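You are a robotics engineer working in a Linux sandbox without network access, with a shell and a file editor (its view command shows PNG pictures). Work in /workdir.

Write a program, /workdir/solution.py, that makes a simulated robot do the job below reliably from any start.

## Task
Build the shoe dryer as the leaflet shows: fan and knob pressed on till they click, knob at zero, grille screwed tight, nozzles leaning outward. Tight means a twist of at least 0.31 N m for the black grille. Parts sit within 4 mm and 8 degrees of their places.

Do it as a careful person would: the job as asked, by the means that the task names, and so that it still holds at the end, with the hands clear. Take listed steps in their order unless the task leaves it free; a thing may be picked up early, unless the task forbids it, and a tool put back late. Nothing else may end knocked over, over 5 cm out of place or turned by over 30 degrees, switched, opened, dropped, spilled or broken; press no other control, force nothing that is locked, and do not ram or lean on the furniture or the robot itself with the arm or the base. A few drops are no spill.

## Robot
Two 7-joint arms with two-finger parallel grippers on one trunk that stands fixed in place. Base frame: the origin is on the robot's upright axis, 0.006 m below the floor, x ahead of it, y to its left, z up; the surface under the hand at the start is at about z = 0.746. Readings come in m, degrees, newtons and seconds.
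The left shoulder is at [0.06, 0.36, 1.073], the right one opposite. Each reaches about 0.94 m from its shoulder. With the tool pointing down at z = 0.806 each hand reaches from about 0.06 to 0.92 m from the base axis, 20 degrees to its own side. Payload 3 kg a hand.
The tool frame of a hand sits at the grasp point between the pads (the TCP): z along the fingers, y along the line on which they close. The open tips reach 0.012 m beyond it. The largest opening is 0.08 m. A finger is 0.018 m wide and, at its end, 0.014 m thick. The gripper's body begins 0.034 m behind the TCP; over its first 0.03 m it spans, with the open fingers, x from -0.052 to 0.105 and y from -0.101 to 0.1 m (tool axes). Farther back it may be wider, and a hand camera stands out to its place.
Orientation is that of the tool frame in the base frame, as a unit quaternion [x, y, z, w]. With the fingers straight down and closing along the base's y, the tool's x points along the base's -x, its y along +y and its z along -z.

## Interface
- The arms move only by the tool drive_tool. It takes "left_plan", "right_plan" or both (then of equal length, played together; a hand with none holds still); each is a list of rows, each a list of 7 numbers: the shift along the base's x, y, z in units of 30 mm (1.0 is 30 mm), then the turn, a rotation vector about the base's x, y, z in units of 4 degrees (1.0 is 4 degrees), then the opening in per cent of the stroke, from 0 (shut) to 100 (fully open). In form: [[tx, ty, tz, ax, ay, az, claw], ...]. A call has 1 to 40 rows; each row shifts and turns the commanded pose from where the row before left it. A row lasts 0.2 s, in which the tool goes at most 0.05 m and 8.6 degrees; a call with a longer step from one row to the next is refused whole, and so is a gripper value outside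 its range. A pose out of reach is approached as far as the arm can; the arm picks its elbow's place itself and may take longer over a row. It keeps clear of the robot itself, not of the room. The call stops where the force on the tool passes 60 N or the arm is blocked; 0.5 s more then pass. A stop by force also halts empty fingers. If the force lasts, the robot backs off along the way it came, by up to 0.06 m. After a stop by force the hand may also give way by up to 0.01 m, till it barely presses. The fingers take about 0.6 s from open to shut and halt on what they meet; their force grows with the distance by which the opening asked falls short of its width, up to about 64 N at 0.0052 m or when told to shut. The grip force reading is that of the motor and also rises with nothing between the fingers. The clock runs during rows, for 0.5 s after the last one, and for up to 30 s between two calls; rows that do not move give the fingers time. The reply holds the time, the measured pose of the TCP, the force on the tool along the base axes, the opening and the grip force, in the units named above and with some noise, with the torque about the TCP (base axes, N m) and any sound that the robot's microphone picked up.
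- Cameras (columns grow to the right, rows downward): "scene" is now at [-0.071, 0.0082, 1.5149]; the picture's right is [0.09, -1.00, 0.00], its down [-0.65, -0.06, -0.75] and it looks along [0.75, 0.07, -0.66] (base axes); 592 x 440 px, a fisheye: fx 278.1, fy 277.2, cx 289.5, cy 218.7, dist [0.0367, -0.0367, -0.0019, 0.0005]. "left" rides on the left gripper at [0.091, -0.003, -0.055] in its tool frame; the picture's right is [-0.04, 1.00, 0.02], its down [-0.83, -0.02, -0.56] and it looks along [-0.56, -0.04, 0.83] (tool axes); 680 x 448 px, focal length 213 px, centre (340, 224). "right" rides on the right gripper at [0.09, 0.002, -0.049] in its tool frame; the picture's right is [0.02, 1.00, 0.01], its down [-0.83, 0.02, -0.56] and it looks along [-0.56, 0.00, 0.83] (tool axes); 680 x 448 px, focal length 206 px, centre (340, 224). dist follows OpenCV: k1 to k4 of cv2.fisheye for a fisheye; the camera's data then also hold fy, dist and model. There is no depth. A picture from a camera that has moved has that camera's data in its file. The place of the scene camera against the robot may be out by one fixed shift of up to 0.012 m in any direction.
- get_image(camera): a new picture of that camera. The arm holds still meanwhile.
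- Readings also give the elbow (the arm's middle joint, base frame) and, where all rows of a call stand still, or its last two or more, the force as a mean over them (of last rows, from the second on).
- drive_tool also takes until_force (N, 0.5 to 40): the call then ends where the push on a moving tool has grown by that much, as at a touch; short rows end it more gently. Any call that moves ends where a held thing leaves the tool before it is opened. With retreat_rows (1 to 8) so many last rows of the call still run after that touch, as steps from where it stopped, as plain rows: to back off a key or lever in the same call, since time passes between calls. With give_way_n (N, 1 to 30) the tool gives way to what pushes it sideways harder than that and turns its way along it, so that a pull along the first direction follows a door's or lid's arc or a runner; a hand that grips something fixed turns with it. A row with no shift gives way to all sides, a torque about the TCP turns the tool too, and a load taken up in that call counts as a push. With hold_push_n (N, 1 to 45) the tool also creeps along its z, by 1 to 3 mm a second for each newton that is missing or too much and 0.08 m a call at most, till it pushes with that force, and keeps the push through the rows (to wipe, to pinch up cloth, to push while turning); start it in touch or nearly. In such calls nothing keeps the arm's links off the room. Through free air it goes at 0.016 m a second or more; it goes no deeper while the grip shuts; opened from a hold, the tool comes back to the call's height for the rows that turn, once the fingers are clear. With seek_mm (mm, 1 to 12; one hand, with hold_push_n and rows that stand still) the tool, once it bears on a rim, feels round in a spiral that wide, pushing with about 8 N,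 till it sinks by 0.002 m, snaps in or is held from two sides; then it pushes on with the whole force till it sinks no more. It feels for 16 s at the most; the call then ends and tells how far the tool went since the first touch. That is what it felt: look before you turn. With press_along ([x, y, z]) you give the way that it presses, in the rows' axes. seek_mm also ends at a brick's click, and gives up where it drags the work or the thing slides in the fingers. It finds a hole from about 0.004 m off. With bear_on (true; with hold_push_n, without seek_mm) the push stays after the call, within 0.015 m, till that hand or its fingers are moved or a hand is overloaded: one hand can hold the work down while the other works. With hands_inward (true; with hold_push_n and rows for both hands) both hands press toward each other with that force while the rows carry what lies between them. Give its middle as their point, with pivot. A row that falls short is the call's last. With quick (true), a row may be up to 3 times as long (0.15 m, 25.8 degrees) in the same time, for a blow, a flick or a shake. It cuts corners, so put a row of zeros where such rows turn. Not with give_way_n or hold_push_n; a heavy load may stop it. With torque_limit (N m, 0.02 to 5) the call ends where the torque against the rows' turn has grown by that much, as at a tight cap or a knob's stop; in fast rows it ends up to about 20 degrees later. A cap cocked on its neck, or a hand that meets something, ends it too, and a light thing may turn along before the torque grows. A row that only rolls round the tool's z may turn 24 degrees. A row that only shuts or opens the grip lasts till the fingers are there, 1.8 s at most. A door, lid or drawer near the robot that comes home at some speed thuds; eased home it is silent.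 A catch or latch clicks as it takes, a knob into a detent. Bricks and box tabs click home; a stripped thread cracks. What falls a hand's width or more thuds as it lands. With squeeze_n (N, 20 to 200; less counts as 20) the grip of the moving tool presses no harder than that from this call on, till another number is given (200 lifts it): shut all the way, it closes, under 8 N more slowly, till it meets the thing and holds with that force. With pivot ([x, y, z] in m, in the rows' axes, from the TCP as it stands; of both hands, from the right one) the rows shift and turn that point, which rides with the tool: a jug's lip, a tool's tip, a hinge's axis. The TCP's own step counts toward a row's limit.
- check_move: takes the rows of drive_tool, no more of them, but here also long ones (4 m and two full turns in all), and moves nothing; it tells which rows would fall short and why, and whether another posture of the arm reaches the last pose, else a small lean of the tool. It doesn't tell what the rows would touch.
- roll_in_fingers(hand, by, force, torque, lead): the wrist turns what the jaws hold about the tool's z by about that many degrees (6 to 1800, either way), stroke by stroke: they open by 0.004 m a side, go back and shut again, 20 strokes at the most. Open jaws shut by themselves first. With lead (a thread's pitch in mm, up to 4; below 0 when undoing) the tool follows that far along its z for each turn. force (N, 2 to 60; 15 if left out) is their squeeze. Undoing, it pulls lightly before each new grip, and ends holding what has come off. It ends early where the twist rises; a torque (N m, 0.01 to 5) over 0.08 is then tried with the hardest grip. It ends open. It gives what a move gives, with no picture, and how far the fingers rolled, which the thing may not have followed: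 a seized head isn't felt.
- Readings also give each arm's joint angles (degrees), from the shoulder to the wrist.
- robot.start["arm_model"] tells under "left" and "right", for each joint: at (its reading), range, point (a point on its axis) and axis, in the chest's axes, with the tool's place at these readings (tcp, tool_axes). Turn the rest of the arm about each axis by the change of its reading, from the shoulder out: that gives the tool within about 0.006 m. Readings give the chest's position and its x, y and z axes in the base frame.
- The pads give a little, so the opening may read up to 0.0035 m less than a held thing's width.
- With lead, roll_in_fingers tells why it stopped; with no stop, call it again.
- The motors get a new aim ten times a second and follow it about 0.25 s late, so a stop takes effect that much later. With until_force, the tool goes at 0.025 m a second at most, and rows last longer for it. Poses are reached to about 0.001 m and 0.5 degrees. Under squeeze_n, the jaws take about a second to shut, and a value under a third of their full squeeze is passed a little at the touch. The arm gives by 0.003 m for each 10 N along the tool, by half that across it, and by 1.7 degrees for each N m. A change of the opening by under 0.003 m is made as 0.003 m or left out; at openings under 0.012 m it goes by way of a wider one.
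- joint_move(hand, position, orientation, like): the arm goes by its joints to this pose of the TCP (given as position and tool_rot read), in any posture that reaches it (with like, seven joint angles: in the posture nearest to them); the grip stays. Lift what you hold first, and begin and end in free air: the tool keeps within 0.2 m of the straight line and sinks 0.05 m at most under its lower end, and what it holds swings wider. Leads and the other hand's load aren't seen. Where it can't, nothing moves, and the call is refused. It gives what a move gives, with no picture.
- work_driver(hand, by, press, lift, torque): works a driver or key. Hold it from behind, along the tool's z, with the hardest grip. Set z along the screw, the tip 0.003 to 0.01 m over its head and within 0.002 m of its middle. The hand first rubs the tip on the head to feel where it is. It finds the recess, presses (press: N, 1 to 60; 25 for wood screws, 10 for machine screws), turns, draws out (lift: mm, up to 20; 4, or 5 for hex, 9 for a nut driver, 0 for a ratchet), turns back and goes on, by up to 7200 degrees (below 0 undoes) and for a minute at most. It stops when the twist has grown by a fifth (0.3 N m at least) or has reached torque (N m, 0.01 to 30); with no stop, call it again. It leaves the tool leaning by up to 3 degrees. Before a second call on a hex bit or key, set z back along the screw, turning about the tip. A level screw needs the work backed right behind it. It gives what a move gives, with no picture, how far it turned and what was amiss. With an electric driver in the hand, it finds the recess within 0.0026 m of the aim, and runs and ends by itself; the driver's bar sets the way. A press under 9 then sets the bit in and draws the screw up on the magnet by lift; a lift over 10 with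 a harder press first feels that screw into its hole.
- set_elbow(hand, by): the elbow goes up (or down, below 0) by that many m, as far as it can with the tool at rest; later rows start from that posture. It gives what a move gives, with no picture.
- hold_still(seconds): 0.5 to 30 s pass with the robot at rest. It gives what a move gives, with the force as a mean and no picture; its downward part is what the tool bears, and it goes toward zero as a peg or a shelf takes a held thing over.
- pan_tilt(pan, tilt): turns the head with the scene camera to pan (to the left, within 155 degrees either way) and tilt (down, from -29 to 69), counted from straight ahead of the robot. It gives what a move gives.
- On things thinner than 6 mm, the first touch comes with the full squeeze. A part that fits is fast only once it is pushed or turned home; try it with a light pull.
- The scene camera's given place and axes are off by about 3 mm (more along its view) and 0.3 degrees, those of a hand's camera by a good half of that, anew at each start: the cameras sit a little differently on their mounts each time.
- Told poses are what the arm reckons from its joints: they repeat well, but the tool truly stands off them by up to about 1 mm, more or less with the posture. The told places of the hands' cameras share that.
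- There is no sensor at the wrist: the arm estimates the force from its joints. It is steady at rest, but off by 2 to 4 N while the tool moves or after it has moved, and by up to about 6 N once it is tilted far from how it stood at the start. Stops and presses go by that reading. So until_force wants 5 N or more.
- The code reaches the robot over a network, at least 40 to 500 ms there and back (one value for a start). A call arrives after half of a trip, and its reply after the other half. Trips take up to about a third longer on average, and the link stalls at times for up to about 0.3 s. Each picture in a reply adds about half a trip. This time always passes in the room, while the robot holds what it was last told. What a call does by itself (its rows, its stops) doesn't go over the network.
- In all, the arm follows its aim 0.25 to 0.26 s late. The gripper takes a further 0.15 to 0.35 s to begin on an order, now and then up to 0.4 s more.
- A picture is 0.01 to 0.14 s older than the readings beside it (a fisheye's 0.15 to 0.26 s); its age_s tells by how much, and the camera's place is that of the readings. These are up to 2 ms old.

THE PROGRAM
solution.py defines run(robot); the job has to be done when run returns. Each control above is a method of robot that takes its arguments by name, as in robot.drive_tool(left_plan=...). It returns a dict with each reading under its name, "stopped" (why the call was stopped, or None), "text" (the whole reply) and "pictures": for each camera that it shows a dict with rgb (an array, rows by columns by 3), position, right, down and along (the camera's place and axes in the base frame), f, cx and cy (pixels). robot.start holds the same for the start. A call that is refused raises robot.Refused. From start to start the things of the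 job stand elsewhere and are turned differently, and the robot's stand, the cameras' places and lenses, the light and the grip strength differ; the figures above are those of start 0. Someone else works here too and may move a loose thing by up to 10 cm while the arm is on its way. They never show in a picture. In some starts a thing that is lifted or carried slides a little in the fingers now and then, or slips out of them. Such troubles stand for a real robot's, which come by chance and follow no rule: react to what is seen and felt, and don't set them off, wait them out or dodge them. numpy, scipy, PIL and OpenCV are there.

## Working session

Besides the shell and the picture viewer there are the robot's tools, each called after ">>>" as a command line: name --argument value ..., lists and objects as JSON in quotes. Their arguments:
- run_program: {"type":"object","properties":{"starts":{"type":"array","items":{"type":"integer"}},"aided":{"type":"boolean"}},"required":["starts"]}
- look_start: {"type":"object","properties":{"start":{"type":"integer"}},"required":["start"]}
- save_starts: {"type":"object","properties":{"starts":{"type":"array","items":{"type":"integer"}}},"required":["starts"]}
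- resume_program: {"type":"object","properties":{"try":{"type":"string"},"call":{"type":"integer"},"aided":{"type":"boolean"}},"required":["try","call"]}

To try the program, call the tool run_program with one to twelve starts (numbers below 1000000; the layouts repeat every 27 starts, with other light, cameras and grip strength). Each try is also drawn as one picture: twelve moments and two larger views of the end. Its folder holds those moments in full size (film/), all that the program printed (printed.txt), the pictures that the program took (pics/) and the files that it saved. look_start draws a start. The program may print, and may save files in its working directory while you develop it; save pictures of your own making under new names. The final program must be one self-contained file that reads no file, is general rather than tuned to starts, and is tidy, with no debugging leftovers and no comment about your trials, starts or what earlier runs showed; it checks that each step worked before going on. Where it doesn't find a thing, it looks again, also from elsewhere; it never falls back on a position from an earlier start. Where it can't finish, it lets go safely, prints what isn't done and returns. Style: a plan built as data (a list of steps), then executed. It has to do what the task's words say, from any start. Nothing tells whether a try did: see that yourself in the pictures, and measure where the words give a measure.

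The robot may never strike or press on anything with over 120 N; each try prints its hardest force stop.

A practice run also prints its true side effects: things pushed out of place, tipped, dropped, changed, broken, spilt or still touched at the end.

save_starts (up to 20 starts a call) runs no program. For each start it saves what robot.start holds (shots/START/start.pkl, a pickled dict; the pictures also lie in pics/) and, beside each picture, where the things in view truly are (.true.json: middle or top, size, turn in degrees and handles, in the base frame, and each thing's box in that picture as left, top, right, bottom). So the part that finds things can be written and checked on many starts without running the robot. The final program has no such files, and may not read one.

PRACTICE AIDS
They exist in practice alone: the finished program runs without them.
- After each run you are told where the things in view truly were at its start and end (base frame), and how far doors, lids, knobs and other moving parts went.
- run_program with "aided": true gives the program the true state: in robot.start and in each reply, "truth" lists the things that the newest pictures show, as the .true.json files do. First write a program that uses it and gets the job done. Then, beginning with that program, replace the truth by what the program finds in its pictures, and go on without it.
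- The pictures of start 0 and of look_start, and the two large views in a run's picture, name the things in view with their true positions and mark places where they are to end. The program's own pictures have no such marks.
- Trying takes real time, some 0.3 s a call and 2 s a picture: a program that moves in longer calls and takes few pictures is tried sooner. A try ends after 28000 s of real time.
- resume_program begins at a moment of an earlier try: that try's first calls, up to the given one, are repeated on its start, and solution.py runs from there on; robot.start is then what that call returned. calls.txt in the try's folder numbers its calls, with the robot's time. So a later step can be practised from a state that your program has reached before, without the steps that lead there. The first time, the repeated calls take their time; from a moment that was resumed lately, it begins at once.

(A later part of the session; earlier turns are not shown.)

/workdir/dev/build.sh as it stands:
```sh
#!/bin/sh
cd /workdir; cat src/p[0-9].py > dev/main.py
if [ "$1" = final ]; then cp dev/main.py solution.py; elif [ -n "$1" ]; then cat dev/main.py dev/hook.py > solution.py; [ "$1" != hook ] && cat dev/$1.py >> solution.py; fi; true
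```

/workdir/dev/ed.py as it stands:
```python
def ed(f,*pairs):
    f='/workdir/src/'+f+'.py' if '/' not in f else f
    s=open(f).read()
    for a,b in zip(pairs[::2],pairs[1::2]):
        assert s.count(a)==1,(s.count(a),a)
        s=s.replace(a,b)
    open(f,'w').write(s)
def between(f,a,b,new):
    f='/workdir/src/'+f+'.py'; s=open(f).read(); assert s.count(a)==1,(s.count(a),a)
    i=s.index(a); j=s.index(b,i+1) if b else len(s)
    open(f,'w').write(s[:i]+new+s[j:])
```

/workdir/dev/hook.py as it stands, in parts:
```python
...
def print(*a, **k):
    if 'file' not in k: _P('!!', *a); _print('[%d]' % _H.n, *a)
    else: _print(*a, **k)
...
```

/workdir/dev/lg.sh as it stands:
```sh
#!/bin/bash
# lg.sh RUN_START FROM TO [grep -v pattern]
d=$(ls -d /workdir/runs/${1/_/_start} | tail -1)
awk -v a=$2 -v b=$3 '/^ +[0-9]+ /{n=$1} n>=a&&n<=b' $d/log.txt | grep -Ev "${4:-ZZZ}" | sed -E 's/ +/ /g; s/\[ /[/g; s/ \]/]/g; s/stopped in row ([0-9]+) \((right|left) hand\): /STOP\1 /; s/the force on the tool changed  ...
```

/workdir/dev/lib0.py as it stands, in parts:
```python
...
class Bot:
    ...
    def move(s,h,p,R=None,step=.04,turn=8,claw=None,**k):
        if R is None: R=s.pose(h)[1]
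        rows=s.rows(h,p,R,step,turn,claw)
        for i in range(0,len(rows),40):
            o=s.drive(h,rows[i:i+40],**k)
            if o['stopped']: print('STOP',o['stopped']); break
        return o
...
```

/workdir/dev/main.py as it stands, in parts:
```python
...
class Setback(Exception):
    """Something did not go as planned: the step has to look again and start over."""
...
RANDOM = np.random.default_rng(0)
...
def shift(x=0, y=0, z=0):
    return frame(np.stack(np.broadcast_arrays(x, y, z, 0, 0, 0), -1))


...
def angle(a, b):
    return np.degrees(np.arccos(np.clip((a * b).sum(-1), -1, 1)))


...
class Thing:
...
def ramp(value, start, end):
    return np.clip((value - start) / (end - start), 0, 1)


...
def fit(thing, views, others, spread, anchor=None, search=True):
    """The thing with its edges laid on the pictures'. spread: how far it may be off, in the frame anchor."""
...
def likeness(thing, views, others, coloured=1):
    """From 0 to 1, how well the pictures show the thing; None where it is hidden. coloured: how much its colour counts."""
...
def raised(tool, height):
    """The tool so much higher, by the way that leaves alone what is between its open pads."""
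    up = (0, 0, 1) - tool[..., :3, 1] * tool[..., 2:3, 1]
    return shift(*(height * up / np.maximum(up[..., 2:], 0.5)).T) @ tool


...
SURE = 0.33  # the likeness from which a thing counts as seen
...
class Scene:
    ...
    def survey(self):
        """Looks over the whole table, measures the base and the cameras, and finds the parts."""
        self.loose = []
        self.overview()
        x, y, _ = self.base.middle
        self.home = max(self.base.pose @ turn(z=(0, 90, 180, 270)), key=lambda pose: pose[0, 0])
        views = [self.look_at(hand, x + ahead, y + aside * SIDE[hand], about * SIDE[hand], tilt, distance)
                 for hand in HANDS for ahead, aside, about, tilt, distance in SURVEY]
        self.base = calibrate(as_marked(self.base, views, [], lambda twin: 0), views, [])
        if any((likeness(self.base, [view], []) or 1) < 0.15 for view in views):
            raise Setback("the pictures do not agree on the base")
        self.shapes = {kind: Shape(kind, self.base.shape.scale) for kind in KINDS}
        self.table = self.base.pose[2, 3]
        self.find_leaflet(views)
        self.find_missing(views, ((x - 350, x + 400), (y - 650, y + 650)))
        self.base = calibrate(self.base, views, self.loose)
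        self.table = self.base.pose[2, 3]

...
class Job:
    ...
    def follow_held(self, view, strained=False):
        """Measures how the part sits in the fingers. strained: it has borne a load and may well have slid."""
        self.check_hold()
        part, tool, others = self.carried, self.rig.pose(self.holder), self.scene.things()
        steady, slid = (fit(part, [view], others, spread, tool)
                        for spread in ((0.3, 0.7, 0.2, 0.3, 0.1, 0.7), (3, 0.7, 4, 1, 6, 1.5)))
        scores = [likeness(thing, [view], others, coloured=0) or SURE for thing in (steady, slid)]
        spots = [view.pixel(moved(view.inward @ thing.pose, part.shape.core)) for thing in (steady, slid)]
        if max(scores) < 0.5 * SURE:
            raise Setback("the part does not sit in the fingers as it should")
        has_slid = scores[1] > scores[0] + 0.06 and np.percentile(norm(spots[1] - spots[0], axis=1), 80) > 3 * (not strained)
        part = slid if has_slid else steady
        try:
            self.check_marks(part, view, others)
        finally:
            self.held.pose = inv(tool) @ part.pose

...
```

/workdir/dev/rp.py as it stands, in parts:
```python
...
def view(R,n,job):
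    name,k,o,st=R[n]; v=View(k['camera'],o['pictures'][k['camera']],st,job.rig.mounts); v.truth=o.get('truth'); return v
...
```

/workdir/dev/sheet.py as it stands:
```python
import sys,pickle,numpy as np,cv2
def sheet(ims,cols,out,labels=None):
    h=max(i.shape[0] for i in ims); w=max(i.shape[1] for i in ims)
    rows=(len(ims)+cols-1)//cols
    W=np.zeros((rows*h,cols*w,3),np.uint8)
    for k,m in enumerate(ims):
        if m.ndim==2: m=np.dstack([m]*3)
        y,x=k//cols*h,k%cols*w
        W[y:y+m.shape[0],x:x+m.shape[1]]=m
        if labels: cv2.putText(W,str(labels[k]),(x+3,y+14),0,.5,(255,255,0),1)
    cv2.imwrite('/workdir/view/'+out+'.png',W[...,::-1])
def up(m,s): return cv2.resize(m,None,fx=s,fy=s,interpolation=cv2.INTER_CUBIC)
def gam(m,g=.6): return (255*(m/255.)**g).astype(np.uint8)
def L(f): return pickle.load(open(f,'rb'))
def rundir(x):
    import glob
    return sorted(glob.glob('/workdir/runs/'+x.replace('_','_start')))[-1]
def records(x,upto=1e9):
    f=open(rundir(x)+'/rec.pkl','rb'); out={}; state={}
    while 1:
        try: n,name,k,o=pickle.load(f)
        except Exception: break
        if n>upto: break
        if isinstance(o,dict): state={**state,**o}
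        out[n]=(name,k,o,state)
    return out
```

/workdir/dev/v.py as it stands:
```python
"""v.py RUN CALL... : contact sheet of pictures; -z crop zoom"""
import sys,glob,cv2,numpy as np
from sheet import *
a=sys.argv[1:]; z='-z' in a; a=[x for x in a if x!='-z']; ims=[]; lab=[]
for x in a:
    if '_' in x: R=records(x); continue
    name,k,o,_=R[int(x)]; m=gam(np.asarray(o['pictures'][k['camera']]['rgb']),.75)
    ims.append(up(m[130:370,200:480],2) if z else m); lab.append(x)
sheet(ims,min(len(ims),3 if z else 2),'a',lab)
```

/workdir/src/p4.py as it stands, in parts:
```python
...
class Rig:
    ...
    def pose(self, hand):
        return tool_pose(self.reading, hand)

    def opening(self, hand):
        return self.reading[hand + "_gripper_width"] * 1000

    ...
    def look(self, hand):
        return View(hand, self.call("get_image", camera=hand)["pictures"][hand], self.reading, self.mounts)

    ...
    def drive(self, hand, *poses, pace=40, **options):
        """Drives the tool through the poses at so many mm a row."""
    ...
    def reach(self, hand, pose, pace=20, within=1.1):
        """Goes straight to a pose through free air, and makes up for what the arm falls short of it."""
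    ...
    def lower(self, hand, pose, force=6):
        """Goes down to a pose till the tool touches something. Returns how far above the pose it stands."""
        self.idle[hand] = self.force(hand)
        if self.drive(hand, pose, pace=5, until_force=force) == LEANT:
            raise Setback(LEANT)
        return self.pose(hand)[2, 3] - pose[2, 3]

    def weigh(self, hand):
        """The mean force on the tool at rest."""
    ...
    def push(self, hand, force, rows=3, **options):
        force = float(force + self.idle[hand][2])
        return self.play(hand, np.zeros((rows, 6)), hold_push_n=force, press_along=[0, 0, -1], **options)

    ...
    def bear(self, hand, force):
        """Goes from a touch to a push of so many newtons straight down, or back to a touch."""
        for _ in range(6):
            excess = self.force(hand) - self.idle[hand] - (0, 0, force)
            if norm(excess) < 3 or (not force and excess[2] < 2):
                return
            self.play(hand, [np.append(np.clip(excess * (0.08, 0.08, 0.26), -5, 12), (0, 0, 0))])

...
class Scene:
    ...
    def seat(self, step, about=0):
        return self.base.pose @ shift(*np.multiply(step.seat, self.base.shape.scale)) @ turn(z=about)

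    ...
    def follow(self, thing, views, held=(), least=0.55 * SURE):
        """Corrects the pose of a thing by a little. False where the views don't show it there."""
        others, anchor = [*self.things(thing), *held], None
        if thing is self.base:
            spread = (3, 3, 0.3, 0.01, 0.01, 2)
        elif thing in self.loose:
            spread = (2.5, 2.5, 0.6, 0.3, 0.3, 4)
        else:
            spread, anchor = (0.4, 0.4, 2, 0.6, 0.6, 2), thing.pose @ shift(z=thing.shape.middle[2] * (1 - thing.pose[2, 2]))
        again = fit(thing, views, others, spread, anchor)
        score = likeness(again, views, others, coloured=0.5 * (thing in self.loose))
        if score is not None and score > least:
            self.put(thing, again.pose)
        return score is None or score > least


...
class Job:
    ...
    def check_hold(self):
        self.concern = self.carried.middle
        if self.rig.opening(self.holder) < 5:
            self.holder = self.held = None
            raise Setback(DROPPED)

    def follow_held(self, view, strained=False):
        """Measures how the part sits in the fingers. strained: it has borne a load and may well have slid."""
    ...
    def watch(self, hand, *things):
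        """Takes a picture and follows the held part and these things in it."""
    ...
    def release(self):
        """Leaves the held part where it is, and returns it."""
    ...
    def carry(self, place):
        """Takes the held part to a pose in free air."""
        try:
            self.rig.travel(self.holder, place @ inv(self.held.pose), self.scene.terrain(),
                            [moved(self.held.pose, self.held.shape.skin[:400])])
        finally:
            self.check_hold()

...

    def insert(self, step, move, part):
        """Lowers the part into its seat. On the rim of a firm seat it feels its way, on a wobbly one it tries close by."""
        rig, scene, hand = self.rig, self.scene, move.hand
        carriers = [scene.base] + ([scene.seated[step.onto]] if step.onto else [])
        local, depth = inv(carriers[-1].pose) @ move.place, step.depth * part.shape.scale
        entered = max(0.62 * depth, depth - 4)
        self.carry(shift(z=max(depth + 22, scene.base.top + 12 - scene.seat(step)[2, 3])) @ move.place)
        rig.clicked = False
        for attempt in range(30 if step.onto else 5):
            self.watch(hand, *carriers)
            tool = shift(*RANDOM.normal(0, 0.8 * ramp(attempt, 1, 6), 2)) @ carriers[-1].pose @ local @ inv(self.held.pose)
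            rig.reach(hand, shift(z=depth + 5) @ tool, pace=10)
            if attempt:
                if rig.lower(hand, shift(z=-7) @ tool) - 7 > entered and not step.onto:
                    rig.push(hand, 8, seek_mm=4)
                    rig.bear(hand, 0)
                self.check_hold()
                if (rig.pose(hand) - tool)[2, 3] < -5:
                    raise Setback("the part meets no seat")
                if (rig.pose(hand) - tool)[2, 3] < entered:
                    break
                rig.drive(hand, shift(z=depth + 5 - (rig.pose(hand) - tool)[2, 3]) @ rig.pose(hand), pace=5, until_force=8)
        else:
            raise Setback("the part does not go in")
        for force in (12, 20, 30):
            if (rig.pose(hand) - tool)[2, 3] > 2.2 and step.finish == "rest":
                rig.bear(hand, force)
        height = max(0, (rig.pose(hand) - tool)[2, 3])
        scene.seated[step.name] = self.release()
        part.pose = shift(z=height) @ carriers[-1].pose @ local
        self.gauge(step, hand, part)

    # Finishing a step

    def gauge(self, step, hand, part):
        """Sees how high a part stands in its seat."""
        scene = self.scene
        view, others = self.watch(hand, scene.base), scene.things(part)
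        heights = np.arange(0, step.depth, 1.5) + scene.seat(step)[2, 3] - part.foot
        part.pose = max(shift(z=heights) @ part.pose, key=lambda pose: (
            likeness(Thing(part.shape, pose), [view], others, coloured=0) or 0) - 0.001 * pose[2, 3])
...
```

View /workdir/view/a.png

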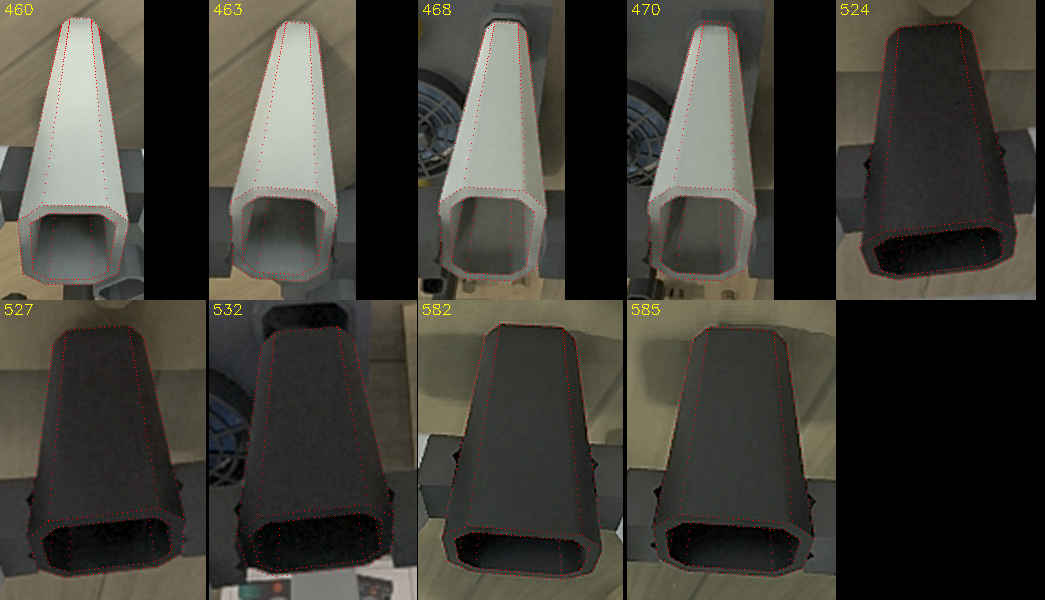

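```bash
cd /workdir/dev; cat > e1.py <<'E'
from ed import *
ed('p4','''        steady, slid = (fit(part, [view], others, spread, tool)
                        for spread in ((0.3, 0.7, 0.2, 0.3, 0.1, 0.7), (3, 0.7, 4, 1, 6, 1.5)))
        scores = [likeness(thing, [view], others, coloured=0) or SURE for thing in (steady, slid)]
''','''        steady = fit(part, [view], others, (0.3, 0.7, 0.2, 0.3, 0.1, 0.7), tool)
        slid, sunk = (fit(Thing(part.shape, raised(tool, -drop) @ self.held.pose), [view], others, (3, 0.7, 4, 1, 6, 1.5), tool)
                      for drop in (0, 14))
        scores = [likeness(thing, [view], others, coloured=0) or SURE for thing in (steady, slid, sunk)]
        if scores[2] > scores[1] + 0.06:
            slid, scores[1] = sunk, scores[2]
''','''        if any((likeness(self.base, [view], []) or 1) < 0.15 for view in views):
''','''        above = [view for view in views if abs(view.tool[1, 3] - y) < 180]
        if any((likeness(self.base, [view], []) or 1) < 0.15 for view in above):
''')
E
python3 e1.py; ./build.sh; W=170 ./lg.sh 049_83 538 615 | grep -v "travel\|joint" | head -120
```

```text
 538 t751 L insert/bear 1 [0. 0.4 -0.7] -> [797.9 118.4 986.5] F [0.2 4.9 17.5] Tz 0.31 w42.3 E6
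 539 t752 L insert/bear 1 [-0. 0.4 -0.4] -> [797.9 118.5 986.5] F [0.3 5.1 17.4] Tz 0.3 w42.3 E6
 540 t753 L insert/bear 1 [-0. 0.4 -3.] -> [798.4 120.2 984.8] F [1.2 6.6 19.5] Tz 0.32 w42.3 E6
 541 t754 L insert/bear 1 [0.1 0.6 -2.5] -> [798.3 120.7 984.6] F [1.3 7.1 22.5] Tz 0.17 w42.3 E6
 542 t754 L insert/bear 1 [0.1 0.6 -1.7] -> [798.5 121.7 984.4] F [1.2 7.8 24.8] Tz 0.08 w42.3 E7
 543 t755 L insert/bear 1 [0.1 0.7 -1.1] -> [798.6 122.4 984.4] F [0.6 8.2 26.3] Tz 0.06 w42.3 E7
 544 t756 L insert/bear 1 [0. 0.7 -0.7] -> [799.1 123.8 984.] F [-0.9 9. 27.] Tz 0.0 w42.3 E6
 545 t757 L insert/bear 1 [-0.1 0.8 -0.5] -> [799.1 124. 983.9] F [-0.8 9.1 26.7] Tz 0.01 w42.3 E6
 546 t758 L insert/release/bear 1 [-0.1 0.8 7.2] -> [798.5 123.7 983.7] F [0.8 6.4 17.8] Tz 0.05 w42.3 E7
 547 t758 L insert/release/bear 1 [0. 0.5 4.9] -> [798. 123.7 983.9] F [0.7 3.5 10.2] Tz -0.02 w42.3 E7
 548 t759 L insert/release/bear 1 [0. 0.3 2.9] -> [797.6 123.6 984.1] F [1.1 2.7 5.1] Tz 0.14 w42.3 E7
 549 t760 L insert/release/bear 1 [0. 0.2 1.6] -> [796.7 123.7 984.2] F [1.3 1.9 3.1] Tz 0.13 w42.3 E7
 550 t761 L insert/release/bear 1 [0.1 0.2 1.] -> [796.5 123.7 984.3] F [0.9 1.4 1.8] Tz 0.1 w42.3 E7
 551 t762 L insert/release/bear 1 [0. 0.1 0.7] -> [796.7 123.8 984.3] F [0.5 2. 0.9] Tz 0.1 w42.3 E7
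 552 t763 L release/lift_off/grip 1 [0. 0. 0.] -> [796.2 123.6 982.1] F [-0.4 1. -2.5] Tz 0.06 w52.4 E7 heard: thud, thud
 553 t765 L lift_off/back_out/drive 6 [-0.4 0.1 62.5] -> [795.7 123.3 1044.8] F [0.9 1.1 -3.8] Tz -0.09 w52.4 E5
 554 img left gauge/watch/look
 follow base 0.62 [0.2 -0. -0. 0. 0. -0.] 
 follow nozzle 0.12 [0. 0. 0. 0. 0. 0.] LOST
!! second high nozzle: the part is not in its seat
== STEP second high nozzle 1 call 554 t 765.1 cpu 147
 564 img left look_around/look_at/look
 567 img left look_around/look_at/look
 570 img left look_around/look_at/look
 follow base 0.49 [0. 0.4 -0.2 -0. -0. -0.] 
 follow fan None [0. 0. 0. 0. 0. 0.] 
 follow filter 0.55 [0.1 -0. -0.4 0. 0. 0.] 
 follow grille 0.3 [-1.6 1.8 0. -0.8 -0.4 1.3] 
 follow knob 0.77 [-0.1 -0. -0.1 -0.2 -0.2 -0.2] 
 follow cartridge 0.89 [-0. -0. -0.2 0. -0. 0.] 
 follow cartridge 0.91 [0. 0.2 -0.5 -0.4 0. 0.1] 
 follow long duct 0.53 [0.1 -0.5 -0.2 1. 0.1 1.7] 
 follow long duct 0.59 [0.2 0.2 -0. 0. 0.3 -0.5] 
 follow nozzle 0.48 [0.8 0.4 -1.1 0.4 0.2 2.4] 
 follow nozzle 0.18 [-0.2 -0.4 1.2 0.5 -0.4 2.7] 
 573 img left approach/watch/look
 follow base 0.6 [-0.4 -0.4 -0. -0. 0. 0.] 
 follow nozzle 0.28 [-0.3 -0.2 6.1 1.3 -0.6 1.2] 
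 574 t796 L approach/reach/drive 1 [-2.1 -2.2 -12.4] -> [792.6 111.9 1034.6] F [1.4 1. 0.1] Tz 0.05 w52.0 E13
 575 t799 L approach/lower/drive 9 [0.4 -0.2 -43.8] until_force=6 -> [792. 111.3 991.1] F [2. -1.3 -1.4] Tz 0.08 w52.0 E16
 short 0.2
 576 img left approach/watch/look
 follow base 0.59 [0.1 -0. -0. -0. 0. -0.] 
 follow nozzle 0.21 [-0.1 0.2 -2.4 -0.6 0.1 1.] 
 577 t800 L take_hold/reach/drive 1 [0.1 0.9 -2.6] -> [792.6 112.8 988.5] F [1.2 -0.7 -0.3] Tz 0.15 w52.0 E16
 579 t803 L take_hold/close_on/grip 1 [0. 0. 0.] -> [792.5 113. 988.3] F [0.5 -0.8 -0.8] Tz 0.22 w0.0 E16
 580 t804 L take_hold/close_on/grip 1 [0. 0. 0.] -> [792.5 113. 988.3] F [0.6 -0.8 -0.9] Tz 0.23 w52.2 E16
 581 t806 L take_hold/back_out/drive 6 [-0.8 0.4 61.1] -> [792.2 113. 1048.6] F [0. 0. -1.2] Tz -0.01 w52.2 E12
!! second high nozzle: the fingers did not close on the part
== STEP second high nozzle 2 call 581 t 806.2 cpu 149
 593 img left look_around/look_at/look
 597 img left look_around/look_at/look
 600 img left look_around/look_at/look
 follow base 0.5 [0.1 0.1 -0.1 0. 0. 0.] 
 follow fan None [0. 0. 0. 0. 0. 0.] 
 follow filter 0.58 [0.3 -0.1 0.6 0. 0. -0.] 
 follow grille 0.33 [-0.8 0.3 0.1 0.5 0.7 0.4] 
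 follow knob 0.73 [-0.1 -0.1 0. -0.1 -0.2 -0.1] 
 follow cartridge 0.9 [-0. -0.1 -0.1 0.1 -0. 0.] 
 follow cartridge 0.87 [0. 0. -0.1 -0. 0. -0.] 
 follow long duct 0.65 [0.1 -0.2 -0. 0.2 -0.2 -0.1] 
 follow long duct None [0. 0. 0. 0. 0. 0.] 
 follow nozzle 0.64 [-0.1 -0.2 -0.5 0. 0. -1.8] 
 follow nozzle 0.19 [-0.1 -0.4 -0.6 0.3 0.2 1.3] 
 604 img left approach/watch/look
 follow base 0.61 [0.1 0.2 -0. -0. 0. -0.] 
 follow nozzle 0.22 [-0.1 -0.2 2.2 -0.1 -0.1 0.6] 
 605 t842 L approach/reach/drive 1 [-0. 0.2 -14.9] -> [791.2 112.3 1035.5] F [0.9 -1.1 -0.3] Tz 0.09 w52.0 E10
 606 t843 L approach/reach/drive 1 [0.2 -0.1 -0.3] -> [791.4 111.8 1034.5] F [2.1 -0.5 -2.1] Tz 0.2 w52.0 E10
 607 t845 L approach/lower/drive 9 [0.5 -0. -44.3] until_force=6 -> [792.5 112. 990.] F [-1.2 0.1 -1.5] Tz 0.11 w52.0 E13
 short 0.1
 608 img left approach/watch/look
 follow base 0.61 [-0.2 -0.3 -0. -0. 0. -0.] 
 follow nozzle 0.21 [-0. 0.1 -2.4 -0.6 0.4 -0.2] 
 609 t846 L take_hold/reach/drive 1 [0.3 0.4 -2.7] -> [793.6 112.2 986.5] F [1.6 3. -0.5] Tz 0.1 w52.0 E13
 610 t847 L take_hold/reach/drive 1 [-0.3 0. 0.2] -> [793. 111.9 987.7] F [1.2 1.9 -0.4] Tz 0.05 w52.0 E13
 612 t850 L take_hold/close_on/grip 1 [0. 0. 0.] -> [792.9 111.9 987.4] F [1. 1.9 -0.4] Tz 0.05 w0.0 E13
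 613 t852 L take_hold/close_on/grip 1 [0. 0. 0.] -> [792.9 111.9 987.5] F [1.1 1.9 -0.5] Tz 0.06 w52.2 E13
 614 t854 L take_hold/back_out/drive 6 [-0.1 -0.1 60.9] -> [792.6 111.8 1046.8] F [0. -0.4 -2.2] Tz 0.11 w52.2 E9
!! second high nozzle: the fingers did not close on the part
== STEP second high nozzle 3 call 614 t 853.6 cpu 150
```

```bash
cd /workdir/dev; W=150 ./lg.sh 049_83 516 537 | grep -v "travel\|joint" | cut -c1-150; W=150 ./lg.sh 049_83 615 660 | grep "ROUTE\|search\|!!\|LOST"; python3 v.py 049_83 $(W=150 ./lg.sh 049_83 516 554 | grep img | awk '{print $1}' | tail -4)
```

```text
 516 img left lifts_alone/watch/look
 held nozzle 0.61 0.61 [0.1 0. 0. -0.1 0. 0.1] 
 517 t730 L lifts_alone/reach/drive 3 [0. 0. 17.3] -> [457.6 -81.2 830.8] F [1.6 0.7 -1.7] Tz 0.03 w42.3 E57
 519 img left lifts_alone/watch/look
 held nozzle 0.63 0.63 [-0.2 0.2 -0.1 -0. -0. -0.] 
 LOAD -0.1 stays 0.46 nozzle free foot -0.1 []
 524 img left insert/watch/look
 held nozzle 0.57 0.58 [-0.2 -0.2 -0.1 0.1 -0. -0.3] 
 follow base 0.64 [-0.3 1.3 -0.1 0. 0. 0.1] 
 follow long duct 0.64 [-0.1 0.1 1.6 -0.7 0.1 -0.7] 
 525 t740 L insert/reach/drive 2 [-0.2 3.7 -15.9] -> [796.9 114.4 1007.1] F [0.5 -0.4 -0.9] Tz 0.06 w42.3 E6
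 526 img left insert/watch/look
 held nozzle 0.57 0.57 [-0.1 0.1 -0. -0. -0. -0.1] 
 follow base 0.63 [-0.1 -0.1 -0. 0. 0. 0.] 
 follow long duct None [0. 0. 0. 0. 0. 0.] 
 527 t742 L insert/lower/drive 7 [-0.2 -0.2 -30.7] until_force=6 -> [797.1 114.8 992.5] F [1.9 0.5 -1.7] Tz 0.06 w42.3 E6 STOP6 force
 short 16.2
 528 t743 L insert/bear 1 [0.1 0.1 -3.3] -> [796.9 114.5 989.] F [-0.2 0.8 0.1] Tz 0.15 w42.3 E6
 529 t744 L insert/bear 1 [-0.1 0.1 -2.9] -> [797.1 114.7 988.8] F [-1. 1.9 3.7] Tz 0.12 w42.3 E6
 530 t744 L insert/bear 1 [-0.1 0.2 -1.9] -> [797.2 115. 988.6] F [-0.4 2.3 5.6] Tz 0.15 w42.3 E6
 531 t745 L insert/bear 1 [-0.1 0.2 -1.4] -> [796.8 115. 988.5] F [-0.2 1.8 7.4] Tz 0.17 w42.3 E6
 532 t746 L insert/bear 1 [-0.1 0.2 -1.] -> [796.9 114.9 988.5] F [0. 1.8 8.8] Tz 0.17 w42.3 E6
 533 t747 L insert/bear 1 [-0. 0.2 -0.6] -> [797.3 115.1 988.4] F [-0.3 2.1 9.4] Tz 0.08 w42.3 E6
 534 t748 L insert/bear 1 [-0.1 0.2 -2.5] -> [797. 115.9 988.1] F [-0.6 3.3 13.2] Tz 0.18 w42.3 E6
 535 t749 L insert/bear 1 [-0.1 0.3 -1.5] -> [797.2 116.7 987.6] F [-0.5 3.9 13.7] Tz 0.27 w42.3 E6
 536 t750 L insert/bear 1 [-0.1 0.3 -1.4] -> [797.4 117.5 987.3] F [0.7 3.8 14.6] Tz 0.32 w42.3 E7
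 537 t750 L insert/bear 1 [0. 0.3 -1.2] -> [797.5 118.1 986.8] F [0.6 4.5 16.6] Tz 0.42 w42.3 E6
 follow nozzle 0.18 [0. 0. 0. 0. 0. 0.] LOST
 search nozzle None
 search nozzle None
 search nozzle None
```

View /workdir/view/a.png

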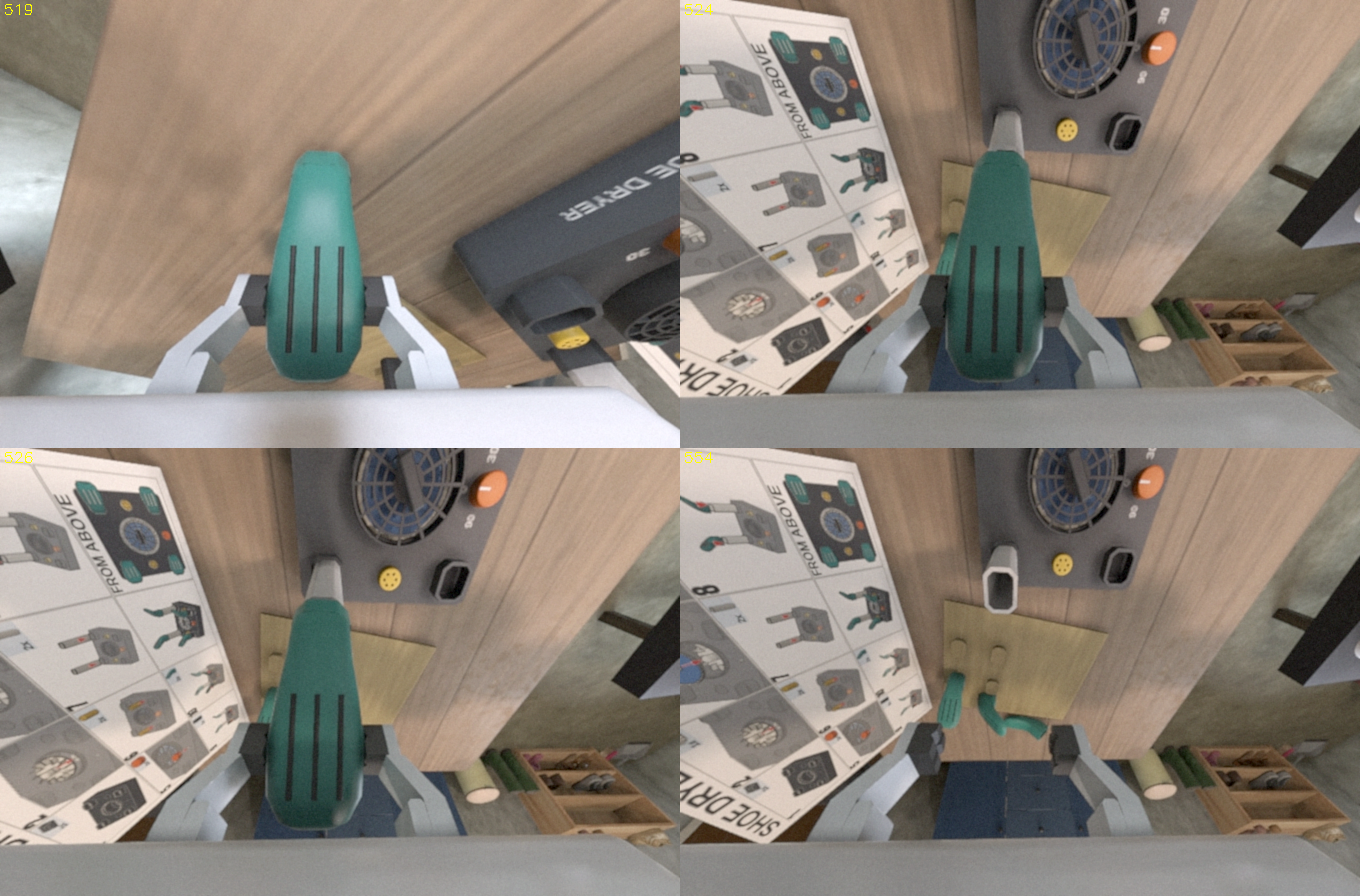

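```bash
cd /workdir/dev; cat > ins.py <<'E'
import glob,re,sys
for d in sorted(sum((glob.glob('/workdir/runs/%s_start*'%a) for a in sys.argv[1:]),[])):
    o=d.split('/')[-1].replace('_start','_')
    for l in open(d+'/log.txt'):
        if l.startswith('== STEP'): name=l.split()[2:5]; k='N' if 'nozzle' in name else 'D' if 'duct' in name else name[0][0] if 'cartridge' not in name else 'c'; o+=' |'+k; ins=False; nb=0
        if re.match(r' *\d+ ',l): ins='insert/lower' in l
        if ins and 'short' in l and l.split()[0]=='short': o+=' %.0f'%(float(l.split()[1])-7)
        if 'insert/bear' in l and o[-1]!='b': o+='b'
        if l.startswith('!!') and 'time' not in l and 'built' not in l: o+='!'
    print(o.replace('-0','0'))
E
python3 ins.py 046 049
```

```text
046_100 |f 10b |f 1 |g 1 |k 0 |c 0 |c -1 |D -1 |D 0 |N 0 |N 1 |D 0 |D 1 |N 0 |N! |N 0
046_101 |f 1 |f 1 |g 2 |k 7 |c 0 |c 0 |D 0 |D 0 |N 0 |N 0 |D 1 |D 0 |N 0 |N 0
046_102 |f 1 |f 1 |g 2 |k 1 |c! |c! |c -1 |c 0 |D 0 |D 0 |N 16 -2 |N 19 0 |D 0 |D 0 |N 1 |N! |N! |N! |N 0
046_103 |f! |f -3 |f 0 |g 2 |k 6 |c 0 |c 0 |D 0 |D 0 |N 0 |N 0 |D 2 |D 0 |N 0 |N 0
046_107 |f 0 |f 1 |g 2 |k 0 |c! |c 30b |c 26b |D 0 |D 18b |N 2 |N -1 |D 0 |D -1 |N -1 |N! |N 0
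046_93 |f 1 |f 7 |g 1 |k 8 |c 0 |c 0 |D 0 |D 0 |N 0 |N 0 |D 0 |D! |D!! |D 0 |N! |N 0 |N 0
046_94 |f 1 |f 0 |g 3 |k 0 |c 0 |c 0 |D 0 |D 0 |N -1 |N 0 |D 0 |D -1 |N 0 |N 0
046_95 |f 1 |f 1 |g 2 |k 7 |c 0 |c 0 |D 0 |D 0 |N 0 |N 1 |D 0 |D 0 |N 0 |N! |N! |N! 1
046_96 |f 1 |f 0 |g 2 |k 1 |c -1 |c -1 |D 0 |D 0 |N 0 |N 0 |D 20 |D 0 |N -1 |N 1
046_97 |f 1 |f 1 |g 2 |k 7 |c 23b |c 23b |D 0 |D 0 |N 0 |N 0 |D 0 |D 0 |N 0 |N 0
046_98 |f -1 |f 5b |g 2 |k 9 |c -1 |c 24b |D 0 |D 0 |N 5b |N! |N 21 21 20 20 1 |D 0 |D 0 |N! |N! 0 |N! |N! |N! |N! |N! |N! |N! |N! |N! |N! |N! |N!!
046_99 |f! |f 0 |f 0 |g 2 |k 1 |c 0 |c 30 |D 0 |D 0 |N -2 |N 0 |D 0 |D 0 |N 0 |N 0
049_104 |f 1 |f 1 |g 2 |k 0 |c 0 |c 0 |D 18b 18b 18b 18b! |D! |D 0 |D! |D 0 |N 0 |N! |N 1 |D -1 |D 0 |N 0 |N 20 20 1
049_105 |f 1 |f 1 |g 2 |k 1 |c 0 |c 0 |D 0 |D! |D! |D! |D! |D! |D! |D! |D! |D! |D! |D! |D!!
049_81 |f 0 |f 1 |g 3 |k 8 |c 31b |c 0 |D 0 |D 0 |N -1 |N 0 |D 0 |D 0 |N 1 |N -1
049_82 |f 9b |f 1 |g 2 |k 1 |c! |c 0 |c -1 |D 0 |D 0 |N 19 0 |N 19 19 18 1 |D 0 |D 0 |N 0 |N! |N 19 1
049_83 |f 10 |f 1 |g 2 |k 8b |c 19b |c 20b |D 0 |D 0 |N 0 |N 9b! |N! |N! |N -1 |D 0 |D 0 |N 0 |N 2
049_84 |f! |f! |f! |f! |f! |f! |f 0 |f 0 |g 2 |k 7 |c -1 |c 0 |D 1 |D 0 |N -1 |N 0 |D 0 |D -1 |N -2 |N 18 19 18 18 18 19 18 0
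049_85 |f 1 |f 0 |g 3 |k 1 |c 0 |c -1 |D 0 |D 1 |N 1 |N 0 |D 0 |D 0 |N -1 |N 0
049_86 |f 1 |f 1 |g 3 |k! |k! |k 1 |c -1 |c -1 |D -1 |D 0 |N 0 |N 0 |D! |D 0 |D 0 |N -1 |N 0
049_87 |f 0 |f 1 |g 2 |k 1 |c! |c 0 |c 0 |D 0 |D 0 |N 0 |N 1 |D 0 |D 0 |N 0 |N 1
049_88 |f 1 |f 0 |g 2 |k 7 |c 18b |c 0 |D 0 |D 0 |N 0 |N 1 |D 1 |D -1 |N -1 |N 19 19 18 20 1
049_89 |f 0 |f 0 |g 2 |k 0 |c -1 |c 0 |D 0 |D 0 |N 0 |N 0 |D 0 |D 0 |N 0 |N 0
049_90 |f 1 |f 0 |g 2 |k 6 |c 0 |c 0 |D 0 |D 0 |N -1 |N -1 |D 0 |D -1 |N -1 |N 2
```

```bash
cd /workdir/dev; for x in 049_84 049_88 049_104 049_82; do d=../runs/${x/_/_start}; n=$(grep -n "== STEP second low" $d/log.txt | tail -1 | cut -d: -f1); echo $x; tail -n +$n $d/log.txt | awk '/insert\/watch/{p=1} /look_around/{p=0} p' | grep -v "follow base\|insert/reach\|insert/drive\|lift_off" | sed -E 's/ +/ /g; s/\[ /[/g; s/ \]/]/g; s/until_force=6//; s/F \[.*//' | tr '\n' ' ' | sed -E 's/ ([0-9]+ img)/\n\1/g; s/ +/ /g; s/insert.watch.look//g; s/insert.lower.drive//g' | cut -c1-260; echo; done
```

```text
049_84

895 img left  held nozzle 0.57 0.59 [0.1 -0.4 0.1 0.1 0. -0.3] follow short duct None [0. 0. 0. 0. 0. 0.] 
897 img left  held nozzle 0.53 0.55 [-0.1 0. 0. -0. 0. 0.1] follow short duct None [0. 0. 0. 0. 0. 0.] 898 t1216 L  7 [-0.1 0.4 -30.6] -> [603.4 236.2 938.6] short 25.5 
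900 img left  held nozzle 0.55 0.55 [-0.2 0. -0. 0. -0. -0.1] follow short duct None [0. 0. 0. 0. 0. 0.] 901 t1218 L  7 [-0.2 0.1 -30.7] -> [603.5 236.1 938.7] short 25.6 
903 img left  held nozzle 0.53 0.54 [-0.1 0.2 -0. -0. -0. -0.] follow short duct None [0. 0. 0. 0. 0. 0.] 904 t1221 L  7 [-0.6 -0.2 -30.6] -> [602.7 236.2 938.6] short 25.5 
906 img left  held nozzle 0.52 0.53 [0. -0. 0. 0. 0. 0.1] follow short duct None [0. 0. 0. 0. 0. 0.] 907 t1223 L  7 [0.3 0. -30.7] -> [603. 236. 938.7] short 25.5 
909 img left  held nozzle 0.53 0.54 [-0.1 -0.1 -0. 0. -0. -0.1] follow short duct None [0. 0. 0. 0. 0. 0.] 910 t1226 L  7 [0.5 0.4 -30.7] -> [603.2 236. 938.7] short 25.5 
912 img left  held nozzle 0.51 0.51 [0.1 -0.1 0. -0. 0. 0.] follow short duct None [0. 0. 0. 0. 0. 0.] 914 t1229 L  7 [0.1 -0.1 -30.7] -> [601.8 236. 938.9] short 25.6 
916 img left  held nozzle 0.53 0.53 [-0.1 0.1 -0.1 -0. -0. 0.] follow short duct None [0. 0. 0. 0. 0. 0.] 918 t1232 L  7 [-0.1 -0.1 -30.7] -> [604.3 234.6 938.7] short 25.5 
920 img left  held nozzle 0.52 0.54 [-0.3 0.2 -0.1 0. -0. 0.1] follow short duct None [0. 0. 0. 0. 0. 0.] 922 t1236 L  7 [0. 0. -30.8] -> [604.5 236.8 920.1] short 6.9 
925 img left gauge/watch/look follow nozzle 0.61 [0.2 0.2 -0.7 -0.4 0.4 -0.2] gauge 0.6 926 t1242 L fly/travel/drive 10 [27. -28.8 39.2] -> [631. 208.4 1021.7] 927 t1245 L fly/travel/drive 11 [25.3 -34.4 38.3] -> [656.3 173.3 1060.1] 

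049_88

719 img left  held nozzle 0.52 0.56 [-0.1 1.3 -0.1 -0.1 -0. -0.7] follow short duct None [0. 0. 0. 0. 0. 0.] 
721 img left  held nozzle 0.52 0.57 [-0.1 -0. -0.1 -0.1 -0. -0.2] follow short duct None [0. 0. 0. 0. 0. 0.] 722 t1159 L  7 [0.3 -0. -31.1] -> [643.9 232.1 947.1] short 25.8 
724 img left  held nozzle 0.53 0.57 [-0.1 0.2 -0.1 -0.1 -0. -0.1] follow short duct None [0. 0. 0. 0. 0. 0.] 725 t1162 L  7 [0.4 0.9 -31.4] -> [644. 232.3 946.9] short 25.6 
727 img left  held nozzle 0.53 0.58 [-0. -0.2 -0.1 -0. -0. -0.] follow short duct None [0. 0. 0. 0. 0. 0.] 728 t1165 L  7 [0.3 0.3 -31.2] -> [644.5 232.5 946.7] short 25.5 
730 img left  held nozzle 0.52 0.58 [-1. -1.4 -1.8 0.2 -1.4 1.] follow short duct None [0. 0. 0. 0. 0. 0.] 732 t1169 L  7 [-0.1 -0.1 -31.2] -> [644.1 233. 947.8] short 26.7 
734 img left  held nozzle 0.57 0.56 [0.1 -0.2 0. 0. -0. 0.2] follow short duct None [0. 0. 0. 0. 0. 0.] 735 t1173 L  7 [0.1 0.7 -31.3] -> [644.1 233.4 929.] short 7.9 
738 img left gauge/watch/look follow nozzle 0.64 [-0.1 0.1 1.3 -0.6 -0.1 0.7] gauge 1.0 739 t1179 L fly/travel/drive 8 [57.7 -63. 73.6] -> [701. 170.1 1065.6] 

049_104

973 img left  held nozzle 0.54 0.56 [0.3 -0.1 0.3 -0.1 -0. -0.3] follow short duct 0.42 [-0.1 -0. -0.2 0.1 -0.2 0.3] 
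975 img left  held nozzle 0.56 0.57 [0. 0.3 0. -0.1 -0. 0.1] follow short duct None [0. 0. 0. 0. 0. 0.] 976 t1549 L  7 [-0.2 0.1 -31.5] -> [565.4 388.9 963.1] short 27.5 
978 img left  held nozzle 0.55 0.54 [0.1 -0.1 0.1 -0. -0. 0.1] follow short duct None [0. 0. 0. 0. 0. 0.] 979 t1552 L  7 [-0. 0.2 -31.6] -> [565.4 388.6 963.1] short 27.5 
981 img left  held nozzle 0.55 0.56 [-0. 0.1 0. -0. -0. 0.] follow short duct None [0. 0. 0. 0. 0. 0.] 982 t1555 L  7 [0.1 -0.3 -31.5] -> [565.5 390. 943.3] short 7.6 
985 img left gauge/watch/look follow nozzle 0.4 [0.2 0. 1.2 -0.9 0. -0.2] gauge 0.9 986 t1561 L fly/travel/drive 3 [75.4 -45.5 66.4] -> [640.7 343.9 1071.1] 

049_82

792 img left  held nozzle 0.45 0.52 [0.2 0.1 0. -0.1 0. -0.] follow short duct 0.33 [0.1 0.1 -0.7 -0.2 0.1 -0.2] 
794 img left  held nozzle 0.45 0.49 [-0. 0.1 -0.1 -0.1 0. 0.2] follow short duct 0.32 [0. -0. -0. 0.1 0. 0.2] 796 t1438 L  7 [0.1 -0. -30.5] -> [646.3 210.6 945.9] short 25.7 
798 img left  held nozzle 0.45 0.5 [0.3 -0.5 0.1 0.1 0. -0.1] follow short duct 0.34 [0. 0. -0.2 -0. 0.1 0.5] 799 t1441 L  7 [0.5 -0.1 -30.9] -> [647. 210.2 927.9] short 8.0 
802 img left gauge/watch/look follow nozzle 0.44 [-0.1 -0.1 -0. 0. 0.1 -1.5] gauge -0.0 803 t1446 L fly/travel/drive 7 [32.1 -62.8 40.8] -> [687.3 195.5 1020.8] 804 t1448 L fly/travel/drive 7 [30.8 -50.2 25.3] -> [717.7 145.5 1046.5] 
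```

```bash
cd /workdir/dev; cat > e1.py <<'E'
from ed import *
between('p4','    def insert(self, step, move, part):','    # Finishing a step','''    def insert(self, step, move, part):
        """Brings the part over its seat and lowers it in, with new tries close by where it stays on the rim."""
        rig, scene, hand = self.rig, self.scene, move.hand
        carriers = [scene.base] + ([scene.seated[step.onto]] if step.onto else [])
        local, depth = inv(carriers[-1].pose) @ move.place, step.depth * part.shape.scale
        self.carry(shift(z=max(depth + 22, scene.base.top + 12 - scene.seat(step)[2, 3])) @ move.place)
        rig.clicked = False
        for attempt in range(30 if step.onto else 5):
            self.watch(hand, *carriers)
            tool = shift(*RANDOM.normal(0, 0.8 * ramp(attempt, 1, 4), 2)) @ carriers[-1].pose @ local @ inv(self.held.pose)
            rig.reach(hand, shift(z=depth + 5) @ tool, pace=10)
            if attempt:
                if self.goes_in(step, hand, tool, max(0.62 * depth, depth - 4)):
                    break
                rig.drive(hand, shift(z=depth + 5 - rig.height(hand, tool)) @ rig.pose(hand), pace=5, until_force=8)
        else:
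            raise Setback("the part does not go in")
        height = max(0, rig.height(hand, tool))
        scene.seated[step.name] = self.release()
        part.pose = shift(z=height) @ carriers[-1].pose @ local
        self.gauge(step, hand, part)

    def goes_in(self, step, hand, tool, rim):
        """Lowers the tool to a pose. Returns whether the part has passed the rim without tipping in the fingers."""
        rig, axis = self.rig, self.held.pose[:3, 2]
        if rig.lower(hand, shift(z=-7) @ tool) - 7 > rim and not step.onto:
            rig.push(hand, 8, seek_mm=4)
            rig.bear(hand, 0)
        self.check_hold()
        if rig.height(hand, tool) < -5:
            raise Setback("the part meets no seat")
        for force in (12, 20, 30, None) if rig.height(hand, tool) < rim else ():
            if step.onto:
                self.follow_held(rig.look(hand), strained=True)
            if angle(axis, self.held.pose[:3, 2]) > 6:
                break
            if not force or step.finish != "rest" or rig.height(hand, tool) < 2.2:
                return True
            rig.bear(hand, force)
        return False

''')
ed('p4','''        return self.pose(hand)[2, 3] - pose[2, 3]

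    def weigh''','''        return self.height(hand, pose)

    def weigh''','''    def opening(self, hand):
''','''    def height(self, hand, pose):
        """How far the tool stands above a pose."""
        return self.pose(hand)[2, 3] - pose[2, 3]

    def opening(self, hand):
''','''        score = likeness(again, views, others, coloured=0.5 * (thing in self.loose))
''','''        score = likeness(again, views, others, coloured=0.5 * (thing in self.loose or thing.top > self.base.top + 80))
''')
E
python3 e1.py; cat ed.py; ./build.sh hook; grep -n "def goes_in" -B3 -A22 ../src/p4.py | tail -8
```

```text
def ed(f,*pairs):
    f='/workdir/src/'+f+'.py' if '/' not in f else f
    s=open(f).read()
    for a,b in zip(pairs[::2],pairs[1::2]):
        assert s.count(a)==1,(s.count(a),a)
        s=s.replace(a,b)
    open(f,'w').write(s)
def between(f,a,b,new):
    f='/workdir/src/'+f+'.py'; s=open(f).read(); assert s.count(a)==1,(s.count(a),a)
    i=s.index(a); j=s.index(b,i+1) if b else len(s)
    open(f,'w').write(s[:i]+new+s[j:])
818-                return True
819-            rig.bear(hand, force)
820-        return False
821-
822-    # Finishing a step
823-
824-    def gauge(self, step, hand, part):
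825-        """Sees how high a part stands in its seat."""
```

```bash
cd /workdir/dev; python3 - <<'E'
from ed import *
ed('p4','thing.top > self.base.top + 80','thing.foot > self.base.top')
E
./build.sh hook; cd ../runs; for d in 0[0-3]*; do rm -f $d/rec.pkl; rm -rf $d/pics; done; df -h . | tail -1
```

```text
/dev/vda        252G   27G   55G  33% /
```

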